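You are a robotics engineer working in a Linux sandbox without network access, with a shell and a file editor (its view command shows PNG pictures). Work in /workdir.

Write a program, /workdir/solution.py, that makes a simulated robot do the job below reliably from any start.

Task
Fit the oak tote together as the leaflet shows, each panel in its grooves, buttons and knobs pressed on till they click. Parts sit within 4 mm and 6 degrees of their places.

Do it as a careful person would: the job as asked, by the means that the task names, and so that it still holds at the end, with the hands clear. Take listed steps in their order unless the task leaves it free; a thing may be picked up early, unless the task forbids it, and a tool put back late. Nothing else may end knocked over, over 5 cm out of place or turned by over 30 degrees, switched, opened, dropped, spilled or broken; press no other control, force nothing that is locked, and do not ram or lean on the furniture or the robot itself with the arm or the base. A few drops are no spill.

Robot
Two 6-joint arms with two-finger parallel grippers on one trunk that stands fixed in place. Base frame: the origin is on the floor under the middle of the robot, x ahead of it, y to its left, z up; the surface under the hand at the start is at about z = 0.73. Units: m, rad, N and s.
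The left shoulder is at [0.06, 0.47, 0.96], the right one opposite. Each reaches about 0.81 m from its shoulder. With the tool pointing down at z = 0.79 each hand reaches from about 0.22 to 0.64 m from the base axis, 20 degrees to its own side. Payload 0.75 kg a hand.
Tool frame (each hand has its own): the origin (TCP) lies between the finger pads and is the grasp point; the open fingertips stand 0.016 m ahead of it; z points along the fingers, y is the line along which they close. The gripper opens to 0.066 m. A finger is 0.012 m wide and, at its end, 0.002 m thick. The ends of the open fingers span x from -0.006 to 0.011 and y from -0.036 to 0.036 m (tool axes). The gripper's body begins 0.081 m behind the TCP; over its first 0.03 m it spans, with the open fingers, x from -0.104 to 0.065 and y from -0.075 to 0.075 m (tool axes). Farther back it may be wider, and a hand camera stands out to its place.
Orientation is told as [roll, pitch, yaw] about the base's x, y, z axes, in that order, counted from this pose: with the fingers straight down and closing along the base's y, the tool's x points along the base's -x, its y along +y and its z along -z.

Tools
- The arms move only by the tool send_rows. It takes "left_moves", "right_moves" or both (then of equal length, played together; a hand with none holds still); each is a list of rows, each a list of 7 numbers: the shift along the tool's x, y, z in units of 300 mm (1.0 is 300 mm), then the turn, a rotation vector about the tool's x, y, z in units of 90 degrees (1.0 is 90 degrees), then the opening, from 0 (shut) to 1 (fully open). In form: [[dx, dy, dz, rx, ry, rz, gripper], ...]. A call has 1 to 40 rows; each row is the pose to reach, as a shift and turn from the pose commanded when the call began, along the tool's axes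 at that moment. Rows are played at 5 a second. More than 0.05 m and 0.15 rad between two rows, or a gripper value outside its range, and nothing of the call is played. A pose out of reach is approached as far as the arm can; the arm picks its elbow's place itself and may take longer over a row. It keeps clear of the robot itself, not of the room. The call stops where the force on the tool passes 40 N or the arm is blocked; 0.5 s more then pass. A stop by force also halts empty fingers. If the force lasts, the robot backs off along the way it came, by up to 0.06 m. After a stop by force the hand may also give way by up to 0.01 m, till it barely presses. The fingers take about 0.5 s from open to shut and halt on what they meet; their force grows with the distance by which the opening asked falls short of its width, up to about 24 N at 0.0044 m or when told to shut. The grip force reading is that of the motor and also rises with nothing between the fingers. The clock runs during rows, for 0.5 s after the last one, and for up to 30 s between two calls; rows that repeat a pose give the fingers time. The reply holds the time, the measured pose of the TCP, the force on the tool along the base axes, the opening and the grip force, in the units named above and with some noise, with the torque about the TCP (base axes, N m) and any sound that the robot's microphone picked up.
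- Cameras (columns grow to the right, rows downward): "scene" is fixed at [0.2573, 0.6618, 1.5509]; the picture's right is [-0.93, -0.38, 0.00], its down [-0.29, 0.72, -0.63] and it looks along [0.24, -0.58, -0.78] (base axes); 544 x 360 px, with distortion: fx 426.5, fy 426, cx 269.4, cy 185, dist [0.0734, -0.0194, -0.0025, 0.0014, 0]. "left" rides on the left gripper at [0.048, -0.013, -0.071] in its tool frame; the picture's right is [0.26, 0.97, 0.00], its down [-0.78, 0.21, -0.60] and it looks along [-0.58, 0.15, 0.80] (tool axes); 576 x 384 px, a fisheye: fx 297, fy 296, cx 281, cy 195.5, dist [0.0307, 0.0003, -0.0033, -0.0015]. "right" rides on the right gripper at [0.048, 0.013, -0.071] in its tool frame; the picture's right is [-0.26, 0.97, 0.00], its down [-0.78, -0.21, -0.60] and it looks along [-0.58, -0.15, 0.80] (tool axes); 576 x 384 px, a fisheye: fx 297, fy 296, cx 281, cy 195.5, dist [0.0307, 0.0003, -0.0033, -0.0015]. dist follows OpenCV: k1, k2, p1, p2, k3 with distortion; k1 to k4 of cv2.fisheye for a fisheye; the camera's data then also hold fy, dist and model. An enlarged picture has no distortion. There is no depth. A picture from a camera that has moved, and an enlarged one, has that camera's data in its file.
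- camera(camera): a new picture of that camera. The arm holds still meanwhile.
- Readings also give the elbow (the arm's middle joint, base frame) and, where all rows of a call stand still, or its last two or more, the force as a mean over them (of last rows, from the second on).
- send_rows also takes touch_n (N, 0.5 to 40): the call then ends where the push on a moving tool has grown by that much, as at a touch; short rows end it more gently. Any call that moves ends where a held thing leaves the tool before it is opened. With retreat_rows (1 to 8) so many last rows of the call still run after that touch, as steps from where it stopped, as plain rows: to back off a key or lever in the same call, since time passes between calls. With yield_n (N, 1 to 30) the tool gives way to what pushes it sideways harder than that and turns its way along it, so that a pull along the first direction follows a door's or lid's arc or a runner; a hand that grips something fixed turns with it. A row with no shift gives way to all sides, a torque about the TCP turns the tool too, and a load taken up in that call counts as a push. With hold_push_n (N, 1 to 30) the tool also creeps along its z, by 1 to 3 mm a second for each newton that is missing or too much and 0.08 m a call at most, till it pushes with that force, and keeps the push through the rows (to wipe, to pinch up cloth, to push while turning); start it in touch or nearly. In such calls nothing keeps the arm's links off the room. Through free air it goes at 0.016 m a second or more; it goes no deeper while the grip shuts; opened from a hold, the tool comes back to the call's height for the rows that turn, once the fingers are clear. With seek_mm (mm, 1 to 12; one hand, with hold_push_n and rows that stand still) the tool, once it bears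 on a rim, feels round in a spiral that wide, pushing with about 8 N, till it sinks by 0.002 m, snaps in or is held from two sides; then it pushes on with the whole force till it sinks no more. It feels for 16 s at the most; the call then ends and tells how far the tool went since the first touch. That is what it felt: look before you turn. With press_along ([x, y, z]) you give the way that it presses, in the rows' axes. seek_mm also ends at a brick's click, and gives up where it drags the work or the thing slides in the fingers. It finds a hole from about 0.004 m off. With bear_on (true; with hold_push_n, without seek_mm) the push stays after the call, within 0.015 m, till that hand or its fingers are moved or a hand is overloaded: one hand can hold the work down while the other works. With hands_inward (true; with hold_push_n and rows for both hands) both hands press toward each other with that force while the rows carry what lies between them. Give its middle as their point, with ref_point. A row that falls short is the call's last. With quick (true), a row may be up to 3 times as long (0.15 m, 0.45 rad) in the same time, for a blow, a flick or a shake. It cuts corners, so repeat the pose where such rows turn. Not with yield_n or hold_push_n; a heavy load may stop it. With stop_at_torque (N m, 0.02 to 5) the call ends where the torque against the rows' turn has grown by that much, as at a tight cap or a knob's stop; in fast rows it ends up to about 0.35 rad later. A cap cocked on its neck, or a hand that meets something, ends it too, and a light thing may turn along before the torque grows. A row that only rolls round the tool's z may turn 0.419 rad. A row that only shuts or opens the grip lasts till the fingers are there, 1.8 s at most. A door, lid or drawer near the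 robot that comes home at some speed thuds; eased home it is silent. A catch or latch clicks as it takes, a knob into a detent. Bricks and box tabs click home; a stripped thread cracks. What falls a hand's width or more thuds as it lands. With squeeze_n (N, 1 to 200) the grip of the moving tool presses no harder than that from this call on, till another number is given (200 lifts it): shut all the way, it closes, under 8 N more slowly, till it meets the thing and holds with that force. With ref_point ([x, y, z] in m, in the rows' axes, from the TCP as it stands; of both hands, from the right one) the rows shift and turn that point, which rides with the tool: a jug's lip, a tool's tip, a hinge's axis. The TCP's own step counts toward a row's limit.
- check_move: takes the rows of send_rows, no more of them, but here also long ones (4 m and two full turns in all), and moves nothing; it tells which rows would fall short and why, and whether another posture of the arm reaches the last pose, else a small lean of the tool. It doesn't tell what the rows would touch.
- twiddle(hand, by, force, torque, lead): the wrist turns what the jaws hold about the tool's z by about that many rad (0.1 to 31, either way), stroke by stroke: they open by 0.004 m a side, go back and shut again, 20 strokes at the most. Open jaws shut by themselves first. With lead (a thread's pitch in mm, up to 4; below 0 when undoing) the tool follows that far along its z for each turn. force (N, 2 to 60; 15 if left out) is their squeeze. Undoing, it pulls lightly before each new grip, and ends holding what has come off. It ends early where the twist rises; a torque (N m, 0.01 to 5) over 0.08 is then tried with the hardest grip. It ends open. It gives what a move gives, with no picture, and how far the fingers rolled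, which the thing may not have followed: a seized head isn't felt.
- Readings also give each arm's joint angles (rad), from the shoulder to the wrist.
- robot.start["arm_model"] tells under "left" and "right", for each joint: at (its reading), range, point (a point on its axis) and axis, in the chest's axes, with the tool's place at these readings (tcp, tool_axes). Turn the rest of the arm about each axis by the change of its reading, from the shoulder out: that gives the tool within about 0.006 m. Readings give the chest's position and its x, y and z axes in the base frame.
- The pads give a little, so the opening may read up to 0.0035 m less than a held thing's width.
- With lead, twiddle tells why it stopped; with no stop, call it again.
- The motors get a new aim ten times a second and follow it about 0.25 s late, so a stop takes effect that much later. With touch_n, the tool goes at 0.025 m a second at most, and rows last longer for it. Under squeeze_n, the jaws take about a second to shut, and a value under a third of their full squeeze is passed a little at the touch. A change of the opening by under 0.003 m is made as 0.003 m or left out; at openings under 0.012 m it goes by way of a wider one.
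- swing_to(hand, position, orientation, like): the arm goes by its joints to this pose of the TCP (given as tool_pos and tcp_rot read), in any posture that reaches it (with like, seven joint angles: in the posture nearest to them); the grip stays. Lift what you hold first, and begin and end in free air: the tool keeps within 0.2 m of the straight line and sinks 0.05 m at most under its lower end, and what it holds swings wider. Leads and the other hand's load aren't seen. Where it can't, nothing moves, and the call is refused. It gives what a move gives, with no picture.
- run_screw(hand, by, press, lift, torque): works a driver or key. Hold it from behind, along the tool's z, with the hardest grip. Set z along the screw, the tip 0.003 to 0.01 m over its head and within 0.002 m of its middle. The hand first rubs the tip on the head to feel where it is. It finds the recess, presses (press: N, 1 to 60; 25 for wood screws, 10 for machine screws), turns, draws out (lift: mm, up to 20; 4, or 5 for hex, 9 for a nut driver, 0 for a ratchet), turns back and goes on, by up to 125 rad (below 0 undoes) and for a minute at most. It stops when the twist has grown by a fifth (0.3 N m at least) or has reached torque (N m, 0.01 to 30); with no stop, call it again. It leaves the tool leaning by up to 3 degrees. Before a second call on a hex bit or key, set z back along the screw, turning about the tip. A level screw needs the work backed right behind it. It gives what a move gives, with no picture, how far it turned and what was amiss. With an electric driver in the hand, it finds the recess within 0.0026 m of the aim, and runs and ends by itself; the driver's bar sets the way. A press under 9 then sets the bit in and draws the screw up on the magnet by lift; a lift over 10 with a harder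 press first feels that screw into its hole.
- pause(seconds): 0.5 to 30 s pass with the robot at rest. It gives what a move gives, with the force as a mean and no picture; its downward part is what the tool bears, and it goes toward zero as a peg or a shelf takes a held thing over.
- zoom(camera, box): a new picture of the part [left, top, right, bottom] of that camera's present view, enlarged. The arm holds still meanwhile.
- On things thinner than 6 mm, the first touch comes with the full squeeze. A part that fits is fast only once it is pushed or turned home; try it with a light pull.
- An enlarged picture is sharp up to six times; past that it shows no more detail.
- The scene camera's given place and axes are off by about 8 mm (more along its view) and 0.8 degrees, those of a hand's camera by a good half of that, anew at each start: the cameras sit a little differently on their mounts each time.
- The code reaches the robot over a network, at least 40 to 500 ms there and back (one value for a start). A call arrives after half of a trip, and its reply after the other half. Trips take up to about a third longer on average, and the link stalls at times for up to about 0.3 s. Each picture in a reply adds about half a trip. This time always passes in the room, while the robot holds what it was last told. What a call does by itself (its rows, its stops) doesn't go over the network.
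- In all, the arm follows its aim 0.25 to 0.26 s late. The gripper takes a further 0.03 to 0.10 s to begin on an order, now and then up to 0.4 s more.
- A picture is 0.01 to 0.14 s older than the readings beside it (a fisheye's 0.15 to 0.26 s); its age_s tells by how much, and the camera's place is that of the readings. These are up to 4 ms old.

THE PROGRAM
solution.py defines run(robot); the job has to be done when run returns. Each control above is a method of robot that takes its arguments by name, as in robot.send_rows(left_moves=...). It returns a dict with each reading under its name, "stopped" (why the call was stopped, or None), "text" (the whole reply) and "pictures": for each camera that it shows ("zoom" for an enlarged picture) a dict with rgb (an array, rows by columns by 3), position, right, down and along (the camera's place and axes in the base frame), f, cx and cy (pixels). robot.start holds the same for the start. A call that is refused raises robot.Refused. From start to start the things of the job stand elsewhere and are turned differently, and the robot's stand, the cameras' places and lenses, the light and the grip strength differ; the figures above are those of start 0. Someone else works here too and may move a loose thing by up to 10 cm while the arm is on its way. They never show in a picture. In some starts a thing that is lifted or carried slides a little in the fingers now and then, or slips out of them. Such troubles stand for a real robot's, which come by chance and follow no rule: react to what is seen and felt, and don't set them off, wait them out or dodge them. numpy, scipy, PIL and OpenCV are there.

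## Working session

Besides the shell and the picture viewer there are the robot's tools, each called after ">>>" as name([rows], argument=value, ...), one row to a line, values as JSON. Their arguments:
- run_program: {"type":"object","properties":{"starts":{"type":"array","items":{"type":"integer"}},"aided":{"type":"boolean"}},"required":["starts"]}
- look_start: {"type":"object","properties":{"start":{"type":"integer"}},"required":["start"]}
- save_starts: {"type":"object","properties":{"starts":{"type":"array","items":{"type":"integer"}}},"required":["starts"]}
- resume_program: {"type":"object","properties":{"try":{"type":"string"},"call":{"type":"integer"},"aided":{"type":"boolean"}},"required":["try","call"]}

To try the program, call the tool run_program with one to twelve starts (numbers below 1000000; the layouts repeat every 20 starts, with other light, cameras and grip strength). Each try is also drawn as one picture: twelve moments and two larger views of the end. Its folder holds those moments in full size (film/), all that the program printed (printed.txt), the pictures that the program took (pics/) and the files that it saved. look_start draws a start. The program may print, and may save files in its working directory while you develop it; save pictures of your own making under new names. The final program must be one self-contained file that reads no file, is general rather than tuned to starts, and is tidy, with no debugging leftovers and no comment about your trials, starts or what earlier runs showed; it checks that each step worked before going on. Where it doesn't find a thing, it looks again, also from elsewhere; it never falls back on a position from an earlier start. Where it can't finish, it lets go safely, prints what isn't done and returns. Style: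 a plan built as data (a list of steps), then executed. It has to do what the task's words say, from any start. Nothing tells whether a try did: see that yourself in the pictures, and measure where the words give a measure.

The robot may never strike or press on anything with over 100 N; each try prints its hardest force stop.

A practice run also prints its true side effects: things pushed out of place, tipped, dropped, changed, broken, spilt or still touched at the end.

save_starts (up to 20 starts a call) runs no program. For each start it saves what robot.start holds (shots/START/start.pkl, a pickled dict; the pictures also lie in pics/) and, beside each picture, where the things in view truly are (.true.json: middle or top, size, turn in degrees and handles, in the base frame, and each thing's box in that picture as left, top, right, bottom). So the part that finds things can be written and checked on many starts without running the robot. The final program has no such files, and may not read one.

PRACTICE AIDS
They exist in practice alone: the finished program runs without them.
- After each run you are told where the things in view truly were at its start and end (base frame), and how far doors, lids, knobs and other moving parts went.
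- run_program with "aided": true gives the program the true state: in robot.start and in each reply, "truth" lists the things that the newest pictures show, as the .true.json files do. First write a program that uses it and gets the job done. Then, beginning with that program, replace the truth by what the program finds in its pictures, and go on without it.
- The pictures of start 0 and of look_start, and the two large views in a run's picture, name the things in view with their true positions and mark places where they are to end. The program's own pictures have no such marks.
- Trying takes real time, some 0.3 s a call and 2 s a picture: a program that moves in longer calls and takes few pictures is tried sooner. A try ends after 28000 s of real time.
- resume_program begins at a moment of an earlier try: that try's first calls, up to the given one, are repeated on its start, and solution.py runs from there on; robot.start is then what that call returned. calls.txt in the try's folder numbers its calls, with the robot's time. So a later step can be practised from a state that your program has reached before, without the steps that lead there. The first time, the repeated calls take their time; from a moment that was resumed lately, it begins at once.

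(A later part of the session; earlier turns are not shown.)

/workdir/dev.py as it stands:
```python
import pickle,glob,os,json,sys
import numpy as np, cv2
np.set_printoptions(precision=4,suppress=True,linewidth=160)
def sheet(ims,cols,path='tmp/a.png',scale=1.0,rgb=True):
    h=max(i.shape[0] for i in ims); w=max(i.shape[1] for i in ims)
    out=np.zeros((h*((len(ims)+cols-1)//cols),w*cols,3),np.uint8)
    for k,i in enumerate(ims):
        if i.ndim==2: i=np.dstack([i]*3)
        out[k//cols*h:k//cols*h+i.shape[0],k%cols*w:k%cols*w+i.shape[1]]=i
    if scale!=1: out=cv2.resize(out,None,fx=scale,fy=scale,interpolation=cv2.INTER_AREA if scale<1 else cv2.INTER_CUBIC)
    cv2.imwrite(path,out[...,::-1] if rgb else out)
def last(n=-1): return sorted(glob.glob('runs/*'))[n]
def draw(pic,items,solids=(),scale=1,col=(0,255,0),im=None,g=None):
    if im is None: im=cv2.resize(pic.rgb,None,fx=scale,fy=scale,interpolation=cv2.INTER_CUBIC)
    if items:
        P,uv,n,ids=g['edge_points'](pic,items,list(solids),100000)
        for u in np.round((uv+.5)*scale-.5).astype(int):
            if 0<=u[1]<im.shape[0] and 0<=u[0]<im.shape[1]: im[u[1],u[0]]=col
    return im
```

```bash
cd /workdir; cat src/j_job.py
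```

```text
# --------------------------------------------------------------------------------------
# The plan, in the leaflet's order
# --------------------------------------------------------------------------------------
class Step:
    """One part to fit. `place` is its pose on the base board; each of `mates` names the part that takes it, the
    point of the new part that enters first, and how high above its place the new part then is."""

    def __init__(self, name, kind, place, mates, tolerance, clicks=False):
        self.name, self.kind, self.place, self.mates, self.clicks = name, kind, place, mates, clicks
        self.tolerance = np.array(tolerance) * MM
        self.rise = max(height for _, _, height in mates)


def leaflet_plan():
    rows, sides, half = {"far": 1, "near": -1}, {"left": 1, "right": -1}, PITCH / 2
    tenon = [("base", (0, 0, -TENON_LENGTH), TENON_LENGTH)]
    end, low, middle = half - POST_HALF + GROOVE_DEPTH / 2, -PANEL_HEIGHT / 2, PANEL_HEIGHT / 2
    corners = [(f"{row} {side}", x * half, y * PITCH) for row, x in rows.items() for side, y in sides.items()]
    plan = [Step(f"{row} tall post", "tall post", upright((x * half, 0, 0), math.pi / 2), tenon, (0.7, 0.7))
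            for row, x in rows.items()]
    plan += [Step(f"{corner} post", "corner post", upright((x, y, 0), math.atan2(-y / 2, -x) - math.pi / 4), tenon,
                  (0.7, 0.7)) for corner, x, y in corners]
    plan += [Step(f"{corner} panel", "panel", upright((x, y / 2, middle), math.copysign(math.pi / 2, y)),
                  [(f"{corner.split()[0]} tall post", (-end, 0, low), TALL_BODY),
                   (f"{corner} post", (end, 0, low), CORNER_BODY)], (0.5, 0.3)) for corner, x, y in corners]
    plan += [Step(f"{side} end panel", "panel", upright((0, y * PITCH, middle)),
                  [(f"{row} {side} post", (x * end, 0, low), CORNER_BODY) for row, x in rows.items()], (0.5, 0.3))
             for side, y in sides.items()]
    plan += [Step(f"{corner} button", "button", shift(x, y, CORNER_BODY),
                  [(f"{corner} post", (0, 0, 0), CORNER_TOP - CORNER_BODY)], (0.5, 0.5), True) for corner, x, y in corners]
    plan += [Step("bar", "bar", shift(z=TALL_BODY + BAR_HALF[2]),
                  [(f"{row} tall post", (x * half, 0, -BAR_HALF[2]), TALL_TOP - TALL_BODY) for row, x in rows.items()],
                  (0.5, 0.5))]
    plan += [Step(f"{row} knob", "knob", shift(x * half, 0, TALL_BODY + 2 * BAR_HALF[2]),
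                  [(f"{row} tall post", (0, 0, 0), TALL_TOP - TALL_BODY - 2 * BAR_HALF[2])], (0.5, 0.5), True)
             for row, x in rows.items()]
    return plan


PANEL_HEIGHT, CLEARANCE = 71 * MM, 12 * MM
HANDLE, DRAW = "near tall post", -20 * MM * EX   # by what, and how far at a time, the tote is drawn into reach
PLAN = leaflet_plan()
PLACES = {"base": np.eye(4), **{step.name: step.place for step in PLAN}}


# --------------------------------------------------------------------------------------
# Fitting one held part to the tote
# --------------------------------------------------------------------------------------
class Fitting:
    def __init__(self, job, step, arm, alike, drop):
        self.job, self.room, self.hands, self.step, self.arm = job, job.room, job.hands, step, arm
        self.thing, self.drop, self.watcher, self.looks = arm.held, drop, None, 0
        self.hold = arm.hold = arm.hold @ inv(alike)
        self.thing.T = arm.tool() @ arm.hold
        self.mates = [job.tote[name] for name, _, _ in step.mates]
        self.leads = np.array([point for _, point, _ in step.mates], float)
        self.heights = np.array([height for _, _, height in step.mates])
        self.openings = [apply(inv(PLACES[name]) @ step.place, point) + UP * height for name, point, height in step.mates]

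    def mouths(self):
        return np.array([apply(mate.T, point) for mate, point in zip(self.mates, self.openings)])

    def goal(self):
        """The part's pose when it is home, from where its mates stand."""
        base, mouths = self.job.tote["base"].T, self.mouths()
        R = (base @ self.step.place)[:3, :3]
        if len(mouths) > 1:
            wanted, listed = mouths[1] - mouths[0], R @ (self.leads[1] - self.leads[0])
            R = about(2, math.atan2(wanted[1], wanted[0]) - math.atan2(listed[1], listed[0])) @ R
        return pose(R, np.mean(mouths - np.outer(self.heights, base[:3, 2]) - self.leads @ R.T, 0))

    def tool_at(self, height, goal=None):
        return (self.goal() if goal is None else goal) @ pose(None, np.multiply.outer(height, EZ)) @ inv(self.arm.hold)

    def misses(self):
        """Where the part's leading points are from their mouths, in the part's axes."""
        return (apply(self.thing.T, self.leads) - self.mouths()) @ self.goal()[:3, :3]

    def reckon(self, pics, pivot):
        """Narrows down where the tote, the mates and the held part are; tells how well each of them showed."""
        arm, thing, tote, base = self.arm, self.thing, list(self.job.tote.values()), self.job.tote["base"]
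        tool, posts = arm.tool(pics[0].q), [mate for mate in self.mates if mate is not base]
        slid = 0.7 if self.looks else 2.0
        priors = [(tote, carried(spread((slid, slid, 0.7), (0.15, 0.15, 0.35 * slid)), base.T[:3, 3], pivot)),
                  (pics[1:], spread(1.2, 0.25)),
                  ([thing], carried(spread((1.2, 0.4, 1.2), (0.5, 1.5, 0.5), tool), apply(tool, PINCH), pivot))]
        priors += [([post], carried(spread((0.6, 0.6, 0.15), (0.5, 0.5, 2.5)), post.T[:3, 3], pivot)) for post in posts]
        belief, shown = Belief(pivot, priors), {}
        for things in [[part for part in tote if part not in posts]] + [[one] for one in posts + [thing]]:
            if thing in things and self.hands.find_hold(arm, pics, 1 if self.looks else 8).score > SEEN:
                self.hands.read_grooves(thing, pics)
            shown[things[0]] = max([belief.observe(pic, things, self.room.solids(things)) for pic in pics])
        arm.hold = inv(tool) @ thing.T
        return shown

    def look(self, which):
        """Measures the part against its mates, with the working hand's camera and the watching one."""
        arm, thing = self.arm, self.thing
        self.hands.check_hold(arm)
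        self.job.level_tote()
        mouths, corners = self.mouths(), thing.corners()
        around = (mouths[which, None] + np.array(square(0, 0, 0.03)) @ np.eye(2, 3)).reshape(-1, 3)
        corners[:, 2] = np.minimum(corners[:, 2], mouths[which[0], 2] + 0.05)
        pics = [arm.picture(np.vstack([around, corners]), 0.01)]
        if self.watcher:
            pics.append(self.watcher.picture(np.vstack([around, mouths, thing.corners()]), 0.025))
        shown = self.reckon(pics, mouths[which].mean(0))
        self.looks += 1
        if shown[self.job.tote["base"]] < SEEN:
            raise Lost(self.job.tote["base"], "is not where it was seen")
        if shown[thing] < SEEN or slip(self.hold, arm.hold) > 1.5:
            raise Trouble(f"the {thing.kind} has slipped in the fingers")
        if thing.misturned():
            raise Trouble(f"the grooves of the {thing.kind} face the wrong way")
        for (name, _, _), mate in zip(self.step.mates, self.mates):
            if self.looks > 2 and name != "base" and shown[mate] < SEEN and not mate.checked:
                mate.checked = True
                self.job.home.remove(name)
                raise Trouble(f"the {name} does not show in its place")

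    def enter(self, which):
        """Gets the leading points numbered `which`, which are level with each other, into their mouths."""
        arm, height = self.arm, self.heights[which[0]]
        for attempt in range(8):
            arm.slide(self.tool_at(height + 9 * MM))
            self.look(which)
            goal = self.goal()
            goal = moved(goal, np.mean(self.mouths()[which] - apply(goal @ shift(z=height), self.leads[which]), 0))
            goal = goal @ shift(*0.55 * MM * math.sqrt(max(attempt - 1, 0)) * about(2, 2.4 * attempt)[0])
            T, point = self.tool_at(height, goal), apply(arm.hold, self.leads[which].mean(0))
            if turn_between(T, arm.tool()) > 3 * DEG or norm(self.misses()[which, :2].mean(0)) > 5 * MM:
                continue
            arm.slide(moved(T, UP * HOVER), pace=3 * MM)
            arm.edge_in(T, point, goal[:2, :2].T / self.step.tolerance[:, None], (0.4 if len(which) > 1 else 0.8) * DEG)
            arm.plunge(T, point, 5 * MM)
            self.look(which)
            if self.misses()[which, 2].max() < -2 * MM:
                return
        raise Trouble(f"the {self.step.name} does not go in")

    def seat(self):
        """Lowers the part to its place, or as far as the hand can follow it."""
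        for extra in (0,) if self.drop else (0, 2 * MM, 4 * MM):
            self.arm.slide(self.tool_at(self.drop - extra), pace=6 * MM, learn=0)
            if (self.misses()[:, 2] + self.heights).min() < MM:
                return

    def press(self):
        """Presses the held button or knob on till it clicks or begins to slide in the fingers."""
        arm = self.arm
        arm.bear_down(self.tool_at(0), arm.hold[:3, 3], 16, lambda height: arm.snaps or height < -2 * MM)

    def run(self):
        """Brings the part to its place and lets go of it there."""
        room, arm, step = self.room, self.arm, self.step
        higher = self.tool_at(step.rise + CLEARANCE + np.array([32, 20, 10, 0]) * MM)
        poses = [higher[np.argmax(np.minimum(arm.room(higher), 0.05))], *self.tool_at(np.linspace(step.rise, self.drop, 4))]
        poses.append(backed(poses[-1], STANDOFF))
        room.make_way(arm, poses)
        room.go(arm, poses[0])
        mouths, arm.snaps = self.mouths(), 0
        across = unit(np.cross(UP, mouths.mean(0) - (arm.tool() @ arm.mount)[:3, 3]))
        if room.watch(arm.partner, np.vstack([mouths + UP * MM, mouths + UP * 8 * MM]), poses, across):
            self.watcher = arm.partner
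        try:
            self.look(np.flatnonzero(self.heights == step.rise))
            for height in sorted(set(self.heights), reverse=True):
                self.enter(np.flatnonzero(self.heights == height))
        except Trouble:
            arm.slide(moved(arm.tool(), UP * max(CLEARANCE - self.misses()[:, 2].min(), 0)))
            raise
        self.press() if step.clicks else self.seat()
        self.hands.let_go(arm)


# --------------------------------------------------------------------------------------
# The whole job
# --------------------------------------------------------------------------------------
class Pick:
    """What picking one part up with one arm costs for each listed grasp, and how the fingers then close."""

    def __init__(self, thing, arm, costs, closings):
        self.thing, self.arm, self.costs, self.closings = thing, arm, costs, closings


class Job:
    def __init__(self, robot):
        self.room = Room(robot)
        self.hands, self.tote, self.home = Hands(self.room), {}, set()
        self.planner, self.floor, self.fetched, self.astray = self.hands.planner, None, None, None
        self.near, self.troubles, self.drawn, self.nudged, self.in_doubt = self.room.arms, 0, 0, 0, None
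        self.moves, self.failures, self.presses = Counter(), Counter(), Counter()

    def look_over(self):
        """Calibrates the arms and finds everything on the table."""
        calibration, pics = calibrate(self.room)
        base = self.tote["base"] = calibration.landmarks[0]
        survey(self.room, calibration, pics + look_round(self.room, base))
        self.floor = base.T[2, 3]
        look_for_missing(self.room)

    def level_tote(self):
        """Stands the fitted parts upright on the level board again, each where it was last seen on it."""
        seen = self.tote["base"].T
        base = upright((*seen[:2, 3], self.floor), yaw_of(seen))
        for name, part in self.tote.items():
            T = inv(seen) @ part.T
            part.T = base @ upright((*T[:2, 3], PLACES[name][2, 3]), yaw_of(T))

    def move_tote(self, motion):
        for part in self.tote.values():
            part.T = motion @ part.T

    def find_tote(self):
        """Finds the base board anew, wherever near its last place it has got to."""
        base = self.tote["base"].T
        found = search_about(self.room, base[:3, 3], 0.27).board("base", self.floor, BASE_HALF).T
        self.move_tote(min(found @ turns(2), key=lambda T: turn_between(T, base)) @ inv(base))

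    def draw_nearer(self):
        """Draws the tote a little toward the robot by a post, which is then checked anew."""
        self.drawn += 1
        self.hands.drag(self.tote[HANDLE], DRAW)
        self.move_tote(shift(*DRAW))
        self.home.remove(HANDLE)
        self.find_tote()

    def whim(self, costs):
        """The costs, shaken the more the more has gone wrong, so that a move which failed is not made for ever."""
        return costs + self.troubles * np.random.default_rng(self.troubles).random(np.shape(costs))

    def obstacles_after(self, kind, thing):
        """What will stand about a loose thing once all parts of a kind, and all parts before them, are fitted."""
        steps = PLAN[:max(k for k, step in enumerate(PLAN) if step.kind == kind) + 1]
        fitted = [one for one in self.room.things if any(one.kind == step.kind for step in steps)]
        tote = sum((SHAPES[step.kind].bulk.at(self.tote["base"].T @ step.place) for step in steps), Boxes())
        return self.room.obstacles(without=fitted + [thing]) + tote

    def hemmed_in(self, step):
        """A loose part that will be hard to pick up in its turn, and that will not be easier to fetch later."""
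        for thing in self.room.things:
            if thing.kind in KIT and thing.kind not in HOLDERS and not thing.placed and thing.judged != step.kind:
                later = self.planner.easiest_pick(thing, self.obstacles_after(thing.kind, thing))
                if later > 4:
                    now = self.planner.easiest_pick(thing, self.room.obstacles(without=[thing]))
                    soon = self.planner.easiest_pick(thing, self.obstacles_after(step.kind, thing))
                    if now < min(later - 1.5, NEVER - 2, soon + 0.5) or min(now, soon, later) >= NEVER:
                        return thing
                thing.judged = step.kind
        return None

    def for_later(self, thing):
        """The values of grasps and the obstacles by which to choose where a part is to wait for its turn."""
        values = dict.fromkeys(self.room.arms, np.minimum(HANDLING[thing.kind].costs, PASSING))
        return values, self.room.obstacles(without=[thing]) + self.obstacles_after(thing.kind, thing)

    def by_resting(self, picks, values, obstacles, best):
        """The best of `best` and those picks after which the part is set down, as (cost, pick, grasp number)."""
        options = [(costs[g], pick, g) for pick in picks for costs in [self.whim(pick.costs)]
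                   for g in np.flatnonzero(costs < NEVER)]
        tried = []
        for cost, pick, g in sorted(options, key=first):
            how, G = HANDLING[pick.thing.kind], HANDLING[pick.thing.kind].G[g]
            sort = (pick, round(3 * math.acos(np.clip(G[2, 2], -1, 1))))
            if len(tried) < 6 and sort not in tried and any(how.restings(G)):
                tried.append(sort)
                total, released, _ = self.planner.resting_place(pick.arm, pick.thing, G, values,
                                                                obstacles(pick.thing), best[0] - cost - 0.5)
                if released is not None:
                    best = (cost + total, pick, g)
        return best

    def start_on(self, pick, g):
        """Picks a part up, or first looks at it closely."""
        thing = pick.thing
        if thing.checked or in_holder(thing) and not self.troubles:
            self.hands.pick(pick.arm, thing, HANDLING[thing.kind].G[g], pick.closings[g])
        else:
            self.hands.sight(pick.arm, thing)

    def picks(self, things):
        return [Pick(thing, arm, *self.planner.picks(arm, thing, self.room.obstacles(without=[thing]),
                                                     1.2 - 2 * self.troubles))
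                for thing in things for arm in self.room.arms]

    def loosen(self, picks):
        """Nudges a part that is too hard to pick up, or first looks at it closely; tells whether there is a way to."""
        things = [thing for thing in self.room.things if self.nudged < 10 and
                  min((pick.costs.min() for pick in picks if pick.thing is thing), default=0) > GRAZING]
        options = [(thing, *push) for thing in things
                   for push in self.planner.freeing(thing, self.room.obstacles(without=[thing]))]
        if not options:
            return False
        thing, _, after, arm, way = options[np.argmin(self.whim([cost for _, cost, *_ in options]))]
        if thing.checked:
            self.nudged, self.astray = self.nudged + 1, thing
            self.hands.nudge(arm, thing, after, *way)
        else:
            self.hands.sight(arm, thing)
        return True

    def fetch(self, step, thing):
        """Picks up a part that is to wait for its turn elsewhere."""
        picks, (values, obstacles) = self.picks([thing]), self.for_later(thing)
        _, pick, g = self.by_resting(picks, values, lambda _: obstacles, (NEVER, None, None))
        if pick is not None:
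            self.fetched = thing
            self.start_on(pick, g)
        elif not self.loosen(picks):
            thing.judged = step.kind

    def put_by(self, arm):
        """Sets the held part down where it can be picked up when its turn comes."""
        _, released, resting = self.planner.resting_place(arm, arm.held, inv(arm.hold), *self.for_later(arm.held))
        if released is None:
            raise Trouble(f"no room to set the {arm.held.kind} down")
        self.hands.set_down(arm, released, resting)
        self.fetched = None

    def pick_up(self, step, direct):
        """Picks up the loose part that is easiest to bring to the step's place."""
        room = self.room
        picks = self.picks(thing for thing in room.all(step.kind) if not thing.placed)
        if not picks:
            look_for_missing(room)
            raise Trouble(f"no {step.kind} was to be seen")
        for pick in picks:
            pick.costs[:] += 2 * (not pick.thing.checked)
        least = min(costs.min() for costs in direct.values()) + min(pick.costs.min() for pick in picks)
        for handovers in range(3):
            values = self.planner.values(step.kind, direct, handovers)
            totals = self.whim(np.array([pick.costs + values[pick.arm] for pick in picks]))
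            if totals.min() < least + (handovers + 1) * PASSING:
                break
        k, g = np.unravel_index(totals.argmin(), totals.shape)
        cost, pick, g = self.by_resting(picks, values, lambda thing: room.obstacles(without=[thing]),
                                        (min(totals.min(), NEVER), picks[k], g))
        if (cost >= NEVER or cost > GRAZING and self.troubles > 2) and self.loosen(picks):
            return
        if cost >= NEVER:
            raise Trouble(f"no grasp brings a {step.kind} to its place")
        self.start_on(pick, g)

    def carry_on(self, step, arm, goal, direct):
        """Fits the held part, or passes it on or sets it down if that leads there more easily."""
        planner, how, thing, G = self.planner, HANDLING[step.kind], arm.held, inv(arm.hold)
        self.hands.check_hold(arm)
        fitting = self.whim(planner.fits(arm, thing, G[None], goal, step.rise + CLEARANCE)[..., 0]
                            + how.cost(G) + how.risk(G))
        easiest = min(fitting.min() - 2, NEVER - 2)
        if easiest > PASSING + min(costs.min() for costs in direct.values()):
            values = planner.values(step.kind, direct, 1)
            passing = self.whim(how.passes_from(G) + values[arm.partner])
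            cost, released, resting = planner.resting_place(arm, thing, G, values,
                                                            self.room.obstacles(without=[thing]), easiest)
            for k in np.argsort(passing)[:20]:
                place = planner.meeting(arm, thing, G, how.G[k]) if passing[k] < cost else None
                if place is not None:
                    return self.hands.hand_over(arm, how.G[k], place)
            if released is not None:
                return self.hands.set_down(arm, released, resting)
        if fitting.min() >= NEVER:
            raise Trouble(f"no grasp brings the {step.kind} to its place")
        drop, way = np.unravel_index(fitting.argmin(), fitting.shape)
        Fitting(self, step, arm, how.alike[way], how.drops[drop]).run()
        self.tote[step.name], thing.placed, thing.clicked = thing, True, arm.snaps > 0
        self.near = [arm, arm.partner]

    def measure(self, step):
        """Looks at a fitted part; gives its pose, counted from where it belongs, or None if it does not show."""
        room, thing, base = self.room, self.tote[step.name], self.tote["base"]
        self.level_tote()
        rest, pics = [part for part in self.tote.values() if part is not thing], []
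        for arm in (arm for arm in self.near if not arm.held):
            eye = arm.tool() @ arm.mount
            sight = thing.middle() - eye[:3, 3]
            if norm(sight) < 0.45 and unit(sight) @ eye[:3, 2] > 0.6:
                pics.append(arm.picture(thing.corners(), 0.05))
        while len(pics) < 2:
            arm = min(room.idle(), key=lambda arm: norm(thing.middle() - arm.chain.shoulder))
            pics.append(look_at(room, arm, thing.middle(), 0.22, 70 * len(pics) - 35 + 9 * self.troubles, 50,
                                0.04 + thing.size() / 2))
        pics = [pic for pic in pics if pic]
        for pic in pics:
            found = Fit([pic], [part.solid() for part in rest], room.solids(rest), thing.middle(), spread(1.5, 0.3))
            pic.T = inv(found.motion) @ pic.T
        raised = pose(None, np.outer(np.arange(0, min(step.rise, CORNER_BODY) + 3 * MM, 7 * MM), UP))
        found, self.near = self.hands.locate(thing, pics, spread((1, 1, 2.5), 1), raised, guesses=60), []
        if found.score < 0.45:
            cocked = self.hands.locate(thing, pics, spread((2, 2, 2.5), 7), raised, guesses=150)
            found = cocked if cocked.support > 1.3 * found.support else found
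        if found.score < SEEN or found.worth < 1:
            return None
        thing.T = found.motion @ thing.T
        self.hands.read_grooves(thing, pics)
        return inv(base.T @ step.place) @ thing.T

    def make_sure(self, step):
        """Checks that a fitted part is home, and presses on it if it is not."""
        thing, pressed = self.tote[step.name], self.presses[step.name]
        slack = 2 if thing.clicked else 1

        def engaged(off):
            return (off is not None and norm(off[:2, 3]) < 4 * MM * slack and off[2, 3] < min(step.rise, CORNER_BODY) - MM
                    and off[2, 2] > math.cos((22 if step.clicks else 8) * DEG) and not thing.misturned())

        released, off = thing.T, self.measure(step)
        if not engaged(off):
            thing.T = released
            off = self.measure(step)
        if off is None:
            raise Lost(thing, "is not in its place")
        height = off[2, 3]
        if engaged(off) and height < 1.8 * MM * slack and (thing.clicked or not step.clicks or pressed > 1):
            return self.home.add(step.name)
        if not engaged(off) or pressed > 2:
            self.strike_out(thing)
            raise Trouble(f"the {step.name} does not sit right")
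        self.presses[step.name] += 1
        if step.clicks:
            for arm in self.room.arms:
                arm.snaps = 0
            arm = self.hands.push(thing, 30, lambda arm, above: arm.snaps or above < -height - 4 * MM)
            thing.clicked = thing.clicked or arm.snaps > 0
        else:
            arm = self.hands.push(thing, 8 + height / MM / 2, lambda arm, above: above < 0.5 * MM - height)
        self.near = [arm, arm.partner]

    def advance(self, step):
        """Makes the next move of a step."""
        self.renumber()
        if step.name in self.tote:
            return self.make_sure(step)
        holder = self.room.holder()
        if holder and (holder.held is self.fetched or holder.held.kind != step.kind):
            return self.put_by(holder)
        urgent = None if holder else self.hemmed_in(step)
        if urgent:
            return self.fetch(step, urgent)
        goal, self.fetched = self.tote["base"].T @ step.place, None
        direct = self.planner.direct(Thing(step.kind, goal), goal, step.rise + CLEARANCE)
        ease = min(costs.min() for costs in direct.values())
        if ease > (16 if self.troubles < 2 else 10) and HANDLE in self.home and self.drawn < 2:
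            return self.draw_nearer()
        self.carry_on(step, holder, goal, direct) if holder else self.pick_up(step, direct)

    def renumber(self):
        """Turns the loose posts, as they are taken to be, to where their grooves were seen."""
        for thing in (thing for thing in self.room.things if not thing.placed):
            turn = turns(4)[thing.misturned()]
            thing.move_to(thing.T @ turn)
            for arm in (arm for arm in self.room.arms if arm.held is thing):
                arm.hold = arm.hold @ turn

    def strike_out(self, thing):
        """Counts a part as a loose one again."""
        thing.placed = thing.checked = False
        for name in [name for name, part in self.tote.items() if part is thing]:
            del self.tote[name], self.presses[name]
            self.home.discard(name)

    def find_again(self, lost):
        """Searches for a part. One that was fitted and turns up nowhere else is looked for in its place again."""
        self.room.things.remove(lost)
        try:
            search_about(self.room, lost.middle(), 0.19).find_missing()
            look_for_missing(self.room)
        finally:
            if lost.placed and lost.kind in missing(self.room):
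                self.room.things.append(lost)
            else:
                self.strike_out(lost)
        for thing in self.room.things:
            thing.checked = thing.checked or norm(thing.middle() - lost.middle()) < 3 * MM

    def do(self, step):
        """Makes one move of a step, and copes with what goes wrong in it."""
        self.troubles = self.failures[step.name]
        self.moves[step.name] += 1
        if self.troubles > 9 or self.moves[step.name] > 50:
            raise Trouble(f"the {step.name} failed too often")
        try:
            if self.in_doubt:
                arm, self.in_doubt = self.in_doubt, None
                if self.troubles % 3 or arm.held.kind == "panel":
                    self.hands.inspect(arm, in_doubt=True)
                else:
                    self.astray = self.hands.abandon(arm)
            if self.astray:
                thing, self.astray = self.astray, None
                self.find_tote() if thing.kind == "base" else self.find_again(thing)
            self.advance(step)
        except Trouble as trouble:
            print(f"{step.name}: {trouble}")
            self.failures[step.name] += 1
            self.in_doubt = self.room.holder()
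            if isinstance(trouble, Lost) and not any(arm.held is trouble.thing for arm in self.room.arms):
                self.astray = trouble.thing

    def pending(self):
        return [step for step in PLAN if step.name not in self.home]

    def finish(self):
        """Sets down whatever a hand still holds, and takes both hands clear; each may need the other out of its way."""
        for move in (self.put_by, self.hands.abandon, self.room.park, self.room.park):
            for arm in self.room.arms:
                try:
                    if arm.held or move == self.room.park:
                        move(arm)
                except Trouble as trouble:
                    print(f"Clearing the {arm.name} hand: {trouble}")


def run(robot):
    job = Job(robot)
    try:
        job.look_over()
        while job.pending():
            job.do(job.pending()[0])
        print("The tote is fitted together.")
    except Exception as trouble:
        print(f"Stopped: {trouble!r}. Not done:", ", ".join(step.name for step in job.pending()))
    job.finish()
```

```bash
cd /workdir; cat t_dry.py; cat x_run.py; cat x_hooks.py
```

```text
# dry run of the plan with an ideal robot: t_dry.py [-v] N...
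from off import *
import time, load
V='-v' in sys.argv; LOG=[]
def note(*a): LOG.append(' '.join(map(str,a)))
def follow(s,path,pace=0,learn=0):
    s.q=s.want=np.atleast_2d(path)[-1]
    if s.held: s.held.T=s.tool()@s.hold
Arm.follow=follow
def grip(s,o,rows=0): s.opening=o; s.gap=o if o else s.pinch
Hands.read_grooves=lambda *a:None
Arm.grip=grip
Arm.picture=lambda s,*a,**k:None
Hands.inspect=lambda s,arm,**k:True; Fitting.look=lambda *a:None
Hands.check_hold=lambda s,arm:None
class F: score=1; motion=np.eye(4)
Hands.locate=lambda *a,**k:F
def sight(s,arm,thing):
    for d,sw,t in((.3,0,20),(.19,-40,28),(.19,40,28)):
        b=math.atan2(*(thing.middle()-arm.chain.shoulder)[1::-1]); T=s.room.viewpoint(arm,thing.middle(),d,b+sw*arm.side*DEG,t*DEG)
        if T is None: note('NOVIEW'); continue
        s.room.set_opening(arm,FULL_GAP); s.room.make_way(arm,[T]); s.room.go(arm,T)
    thing.checked=True
Hands.sight=sight
@hook(Hands,'take')
def _(old,s,arm,thing,G,d,c=PLAIN): arm.pinch=HANDLING[thing.kind].width(G); return old(s,arm,thing,G,d,c)
def enter(s,which): s.arm.slide(s.tool_at(s.heights[which[0]]+9*MM)); s.arm.slide(s.tool_at(s.heights[which[0]]-5*MM))
Fitting.enter=enter; Fitting.press=Fitting.seat
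def sure(s,step): s.tote[step.name].T=s.tote['base'].T@step.place; s.home.add(step.name)
Job.make_sure=sure
def short(G): z=G[:3,2]; p=apply(G,PINCH)*1e3; return f'({p[0]:.0f},{p[2]:.0f})t{math.degrees(math.acos(-z[2])):.0f}'
@hook(Hands,'pick')
def _(old,s,arm,thing,G,c):
    r=arm.room(c.tool(thing.T@G)); note(('FETCH '+thing.kind+' ' if job.fetched else '')+arm.name[0].upper()+short(G)+(f' skew{np.round(rotvec(c.skew)[[0,2]]/DEG)}' if c.skew[1,1]<1 else '')+('^' if c.higher else '')+('|' if c.slack<.009 else '')+(' LOWERED gap' if c.lowered else '')+(f' room{r:.2f}' if r<.05 else '')); return old(s,arm,thing,G,c)
@hook(Hands,'hand_over')
def _(old,s,arm,G,p): note('PASS'+short(G)); return old(s,arm,G,p)
@hook(Hands,'set_down')
def _(old,s,arm,p,r): note(f'REST{np.round(r[:3,3]*1e3).astype(int)}'+('lying' if r[2,2]<.5 else '')+('lean' if turn_between(p,r)>.1 else '')); return old(s,arm,p,r)
@hook(Fitting,'run')
def _(old,s):
    r=min(s.arm.room(s.tool_at(h)) for h in (s.drop,s.step.rise+.012)); g=s.arm.boxes(s.arm.posture(s.tool_at(s.drop)),HANDLING[s.step.kind].opening(inv(s.arm.hold)),False).gap(s.room.obstacles())
    old(s); note('>'+(f' drop{s.drop*1e3:.0f}' if s.drop else '')+(f' room{r:.2f}' if r<.1 else '')+(f' gap{g*1e3:.1f}' if g<.003 else '')+('' if s.watcher else ' NOWATCH')); return True
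Job.find_tote=lambda s:note('!! DRAWN')
load.print=lambda *a:note('!!',*a)
for n in map(int,[a for a in sys.argv[1:] if a!='-v']):
    job,base=undump(f'tmp/found{n}.pkl'); job.home=set(); job.drawn=job.nudged=0; job.fetched=job.astray=job.in_doubt=None; job.moves,job.failures,job.presses=Counter(),Counter(),Counter(); job.room.fringe=FRINGE.at(job.room.mat.T); t=time.time(); out=[]
    for th in job.room.things: th.checked=th.placed=th.clicked=False; th.judged=None; th.signs=np.zeros(4)
    for a in job.room.arms: a.snaps=0; a.partner=job.room.arms[a.side>0]
    for k,step in enumerate(PLAN):
        LOG.clear()
        try:
            while step.name not in job.home: job.do(step)
        except Trouble as e: dump((job,step),f'tmp/fail{n}.pkl'); out.append(f'{k}: '+' '.join(LOG[:3])+' FAIL'); break
        line=' '.join(LOG)
        if V or any(w in line for w in('!!','drop','room','REST','NO','gap','skew')) or line.count('PASS')>1: out.append(f'{k}: {line}')
    print(n,f'{time.time()-t:.0f}s',' | '.join(out),flush=True)
def run(robot):
    import json
    cfg=json.load(open('/workdir/cfg.json')); ROB[0]=robot=Proxy(robot)
    if cfg.get('resume'):
        job=undump(cfg['resume'],robot); robot.n=int(os.path.basename(cfg['resume'])[:-4]); job.__dict__={'drawn':0,'nudged':0,'in_doubt':None,**job.__dict__}; job.failures.clear()
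    else:
        job=Job(robot)
    try:
        if cfg.get('exec'): exec(open('/workdir/'+cfg['exec']).read(),globals(),{'job':job}); return
        if not job.tote: job.look_over()
        todo=lambda:[PLAN[k] for k in cfg['steps'] if PLAN[k].name not in job.home]
        while todo(): job.do(todo()[0])
        checkpoint(job,'end')
        if len(job.home)==len(PLAN): job.finish()
        say('DONE',stamp()); builtins.print('DONE',stamp(),NTR)
    except Exception: say(traceback.format_exc()); builtins.print('EXC',stamp(),NTR,traceback.format_exc()[-90:])
@hook(Hands,'locate')
def _(old,s,thing,pics,*a,**k):
    f=old(s,thing,pics,*a,**k)
    if sys._getframe(2).f_code.co_name in('take','push'):
        n=show('take',pics[0],[(thing.shape,f.motion@thing.T)],s.room.solids([thing])); say(f'  see v{n}',tw(untwist(f.motion,thing.middle())),f'{f.score:.2f}/{f.support:.0f}')
    elif sys._getframe(2).f_code.co_name=='measure':
        FITS.append(f'{f.score:.2f}/{f.worth:.0f} v{[show(thing.kind,p,[(thing.shape,f.motion@thing.T)],s.room.solids([thing])) for p in pics]}'+(' after '+FITS[-1] if k['guesses']>100 else ''))
    else: HOLDS.append(f)
    return f
HOLDS=[]
@hook(Hands,'find_hold')
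def _(old,s,arm,pics,ways):
    h=arm.hold; HOLDS.clear()
    if ways>1 and len(pics)==1: os.makedirs('holds',exist_ok=True); dump((s,arm,pics),f'holds/{NSH[0]+1}.pkl')
    r=old(s,arm,pics,ways); n=0
    if ways>1 and len(pics)==1: n=show('hold',pics[0],[arm.held.solid()])
    if ways>1 or ways and slip(h,arm.hold)>.5: say(f'  hold v{n}','own' if pics[-1].arm is arm else 'side' if len(pics)==1 else 'both','SLIP'*int(slip(h,arm.hold)>1),tw(untwist(arm.hold@inv(h),PINCH)),*[f'{f.score:.2f}/{f.worth:.0f}' for f in (HOLDS[0],HOLDS[-1])],f'gap {arm.gap*1e3:.1f}')
    return r
@hook(Hands,'pick')
def _(old,s,arm,thing,G,c):
    say(stamp(),'pick',arm.name,thing.kind,np.round(thing.T[:3,3]*1e3),gname(G),np.round(rotvec(c.skew)[[0,2]]/DEG) if c.askew else '','^'*(c.higher>0)+'|'*(c.slack<.009)+' LOWERED'*c.lowered,f'room {arm.room(c.tool(thing.T@G)):.2f}'); return old(s,arm,thing,G,c)
@hook(Arm,'grip')
def _(old,s,o,*a):
    if o==0: say('  shut',tw(untwist(s.tool()@inv(s.tool(s.want)),s.tool()[:3,3])),brief(s))
    return old(s,o,*a)
@hook(Hands,'hand_over')
def _(old,s,arm,G,place):
    say(stamp(),'hand over from',arm.name,gname(G),'at',np.round(place[:3,3]*1e3)); return old(s,arm,G,place)
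@hook(Hands,'sight')
def _(old,s,arm,thing):
    T=thing.T; p=thing.middle()
    try: old(s,arm,thing)
    finally: say(stamp(),'sight',thing.kind,(thing.middle()-p)*1e3,f'{turn_between(T,thing.T)/DEG:.0f}deg tilt {math.acos(min(1,thing.T[2,2]))/DEG:.0f}',FITS[-1])
FITS=['']
_best_fit=best_fit
def best_fit(pics,solids,kind,*a,**k):
    score,T=_best_fit(pics,solids,kind,*a,**k)
    if sys._getframe(1).f_code.co_name in('sight','measure') and len(pics)>1:
        FITS.append(f'{score:.2f} v{[show(kind,p,[(SHAPES[kind],T)],solids) for p in pics]}')
    return score,T
@hook(Job,'measure')
def _(old,s,step):
    r=None
    try: r=old(s,step); return r
    finally: say(stamp(),'measure',None if r is None else tw(untwist(r)),FITS[-1],'clicked'*step.clicks*(step.name in s.tote and s.tote[step.name].clicked))
@hook(Fitting,'reckon')
def _(old,s,pics,pivot):
    T=s.job.tote['base'].T; shown=old(s,pics,pivot); os.makedirs('looks',exist_ok=True); s.pics=pics
    things=[s.thing]+s.mates+[p for p in s.job.tote.values() if p not in s.mates]
    ns=[show(s.step.name,pic,[t.solid() for t in things],s.room.solids(things)) for pic in pics]
    dump(s,f'looks/{ns[0]}.pkl'); s.pics=None
    say(f'  look v{ns}','miss',*(s.misses()*1e3),'rot',rotvec(inv(s.goal())@s.thing.T)/DEG,'sc',np.round(np.array(list(shown.values()))*100).astype(int),'tote',tw(untwist(s.job.tote['base'].T@inv(T),pivot))[:3],brief(s.arm))
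    Fitting.now=s; return shown
def now(arm): return (*(Fitting.now.misses()*1e3),) if arm.held else ()
@hook(Arm,'edge_in')
def _(old,s,T,point,*a):
    n=ROB[0].n; old(s,T,point,*a); say('  edged',ROB[0].n-n,*now(s),tw(untwist(s.tool()@inv(T),apply(T,point))),brief(s))
@hook(Arm,'plunge')
def _(old,s,T,point,*a):
    n=ROB[0].n; r=old(s,T,point,*a); say('  plunged',ROB[0].n-n,*now(s),brief(s)); return r
@hook(Arm,'bear_down')
def _(old,s,T,point,most,done):
    log=[]; f0=np.array(s.reply[s.name+'_contact_force']); rec=[]
    def spy(h):
        d=(apply(s.tool(),point)-apply(T,point))*1e3; log.append(f"{d[0]:.1f},{d[1]:.1f},{d[2]:.1f}:{s.reply[s.name+'_contact_force'][2]-f0[2]:.0f}"+'*'*s.snaps)
        rec.append((s.chain.solve(s.aim),s.q,s.reply[s.name+'_contact_force'],s.chain.jacobian(s.q))); return done(h)
    old(s,T,point,most,spy); say('  bore',*log); pickle.dump(rec,open(f'bore{ROB[0].n}.pkl','wb'))
@hook(Fitting,'seat')
def _(old,s):
    n=ROB[0].n; r=old(s); say('  seated',ROB[0].n-n,*((s.misses()+np.outer(s.heights,UP))*1e3),brief(s.arm)); return r
@hook(Fitting,'run')
def _(old,s):
    say(stamp(),'fit',s.arm.name,gname(shift(*-s.goal()[:3,3])@s.tool_at(0)),f'drop {s.drop*1e3:.0f} room {s.arm.room(s.tool_at(s.drop)):.2f}'); return old(s)
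@hook(Hands,'set_down')
def _(old,s,arm,place,r):
    say(stamp(),'set down',arm.name,'at',np.round(place[:3,3]*1e3),'lying'*int(r[2,2]<.5),'lean'*int(turn_between(place,r)>.1)); return old(s,arm,place,r)
@hook(Hands,'push')
def _(old,s,thing,most,done):
    say(stamp(),'push',thing.kind,most); return old(s,thing,most,done)
@hook(Hands,'let_go')
def _(old,s,arm):
    T=arm.tool()@arm.hold; say('  let go at',T[:3,3]*1e3,rotvec(T@inv(upright((0,0,0),yaw_of(T))))[:2]/DEG,brief(arm)); return old(s,arm)
@hook(Job,'look_over')
def _(old,s):
    old(s); report(s)
LASTSTEP=[None]
@hook(Job,'do')
def _(old,s,step):
    if step is not LASTSTEP[0]: say('STEP',PLAN.index(step),step.name,stamp())
    LASTSTEP[0]=step; checkpoint(s,step.name); return old(s,step)
@hook(Search,'find_missing')
def _(old_,s):
    room=s.room; m=missing(room); old=list(room.things)
    try: old_(s)
    finally:
        if m and len(m)<5: say(stamp(),'searched',m,'found',[(t.kind,np.round(t.middle()*1e3),round(math.acos(min(1,t.T[2,2]))/DEG)) for t in room.things if t not in old])
@hook(Job,'find_tote')
def _(old,s):
    T=s.tote['base'].T; old(s); say(stamp(),'found tote',tw(untwist(s.tote['base'].T@inv(T),T[:3,3])))
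@hook(Hands,'abandon')
def _(old,s,a): say(stamp(),'ABANDON'); return old(s,a)
@hook(Hands,'inspect')
def _(old,s,arm,**k):
    h=arm.hold; n=ROB[0].n; r=old(s,arm,**k)
    if ROB[0].n>n+1: say('  hold settled',tw(untwist(arm.hold@inv(h),PINCH)))
    return r
@hook(Hands,'drag')
def _(old,s,t,w): say(stamp(),'DRAG'); old(s,t,w)
import sys
NTR=[0]
def print(*a): say('PRINT',stamp(),*a); NTR[0]+=1
@hook(Hands,'nudge')
def _(old,s,arm,t,after,a,b):
    say(stamp(),'NUDGE',arm.name,t.kind,np.round(t.middle()*1e3),'from',np.round(apply(a,TIP)*1e3),'by',np.round((b-a)[:3,3]*1e3),gname(a),'expect',np.round(after.middle()*1e3),f'turn {turn_between(t.T,after.T)/DEG:.0f}'); old(s,arm,t,after,a,b)
```

```bash
cd /workdir; export OMP_NUM_THREADS=1 OPENBLAS_NUM_THREADS=1; cat load.py | head -30; ls tmp/found*.pkl | wc -l; (timeout 550 python t_dry.py 1 2 3 7 10 > tmp/dryA.txt 2>&1 &  timeout 550 python t_dry.py 11 12 14 16 19 > tmp/dryB.txt 2>&1; wait); cat tmp/dryA.txt tmp/dryB.txt | cut -c1-700
```

```text
from dev import *
for _f in sorted(glob.glob('/workdir/src/*.py')): exec(compile(open(_f).read(),_f,'exec'))
20
1 54s 5: L(0,55)t45 REST[301  63 756] R(0,35)t25 >
2 53s 6: R(28,0)t65 PASS(0,16)t55 > drop24 room0.07 | 8: R(0,0)t0 > drop52 | 15: R(0,12)t30^ LOWERED gap room0.01 >
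3 50s 1: R(0,122)t65 room0.03 > | 6: R(14,25)t15 > drop52 | 13: L(0,12)t0 REST[346  24 758] R(0,12)t0 > | 15: L(0,12)t40^ REST[346  24 758] R(0,12)t0 > | 16: R(0,0)t90 skew[-12.   0.]^ > gap2.1
7 54s 5: L(0,35)t45 REST[350  96 756] R(0,35)t25 > | 6: R(14,16)t15 PASS(-28,16)t55 > drop34 room0.09 | 7: R(0,16)t45 > drop24 | 13: L(0,12)t0^ REST[350  96 739] R(0,12)t30^ > | 15: L(0,12)t30^ REST[350  96 739] R(0,12)t30^ >
10 58s 3: L(0,35)t45 REST[295  32 755] R(0,35)t25 > | 4: L(0,55)t55 REST[295  32 755] L(0,35)t25 > | 5: L(0,14)t128 skew[12. 18.]^ room0.03 PASS(0,35)t25 > | 6: R(28,0)t65 PASS(0,16)t55 > drop24 room0.08 | 8: R(0,0)t0 > drop52 | 13: L(0,12)t0 REST[295  32 739] R(0,12)t0 > | 15: L(0,12)t10^ REST[295  32 739] R(0,12)t0 >
11 58s 3: L(0,35)t15 REST[302 -17 755] R(0,35)t25 > | 5: L(0,55)t30 skew[ 0. 18.] REST[302  23 755] R(0,35)t15 > | 7: R(0,25)t35 > room0.09
12 74s 0: FETCH corner post R(0,55)t55 skew[-12.   0.] REST[341 -68 755] L(0,65)t78 PASS(0,122)t45 > | 4: L(0,55)t102 PASS(0,14)t140 PASS(0,35)t25 > | 6: R(28,0)t65 PASS(-14,16)t55 > drop34 room0.10 | 15: L(0,12)t40^ REST[341 -68 739] R(0,12)t0 > | 18: R(0,11)t138 LOWERED gap room0.00 PASS(0,15)t40 >
14 58s 0: FETCH button L(0,12)t30^ REST[385 223 760] FETCH knob R(0,15)t30^ REST[351 -28 740] L(0,95)t45 > | 13: L(0,12)t0 REST[301 122 740] R(0,12)t30^ >
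16 31s 2: L(0,35)t55 > room0.05 | 6: R(0,25)t25 > drop59 gap1.8 | 8: R(0,0)t15 > drop34 | 13: L(0,12)t20^ REST[340  75 758] R(0,12)t20^ > | 15: L(0,8)t65^ REST[340  75 758]lean R(0,12)t20^ >
19 32s 2: L(0,55)t45 > room0.07 | 5: L(0,55)t55 REST[348 -59 756] R(0,35)t25 > | 6: R(-14,0)t0 PASS(46,22)t67 > drop59 room0.03 | 8: R(-14,25)t15 > drop52 | 10: R(0,16)t45 > drop24 room0.09 | 13: L(0,12)t0 REST[359 -19 739] R(0,12)t0 > | 15: L(0,12)t40^ REST[348 -59 739] R(0,12)t0 >
```

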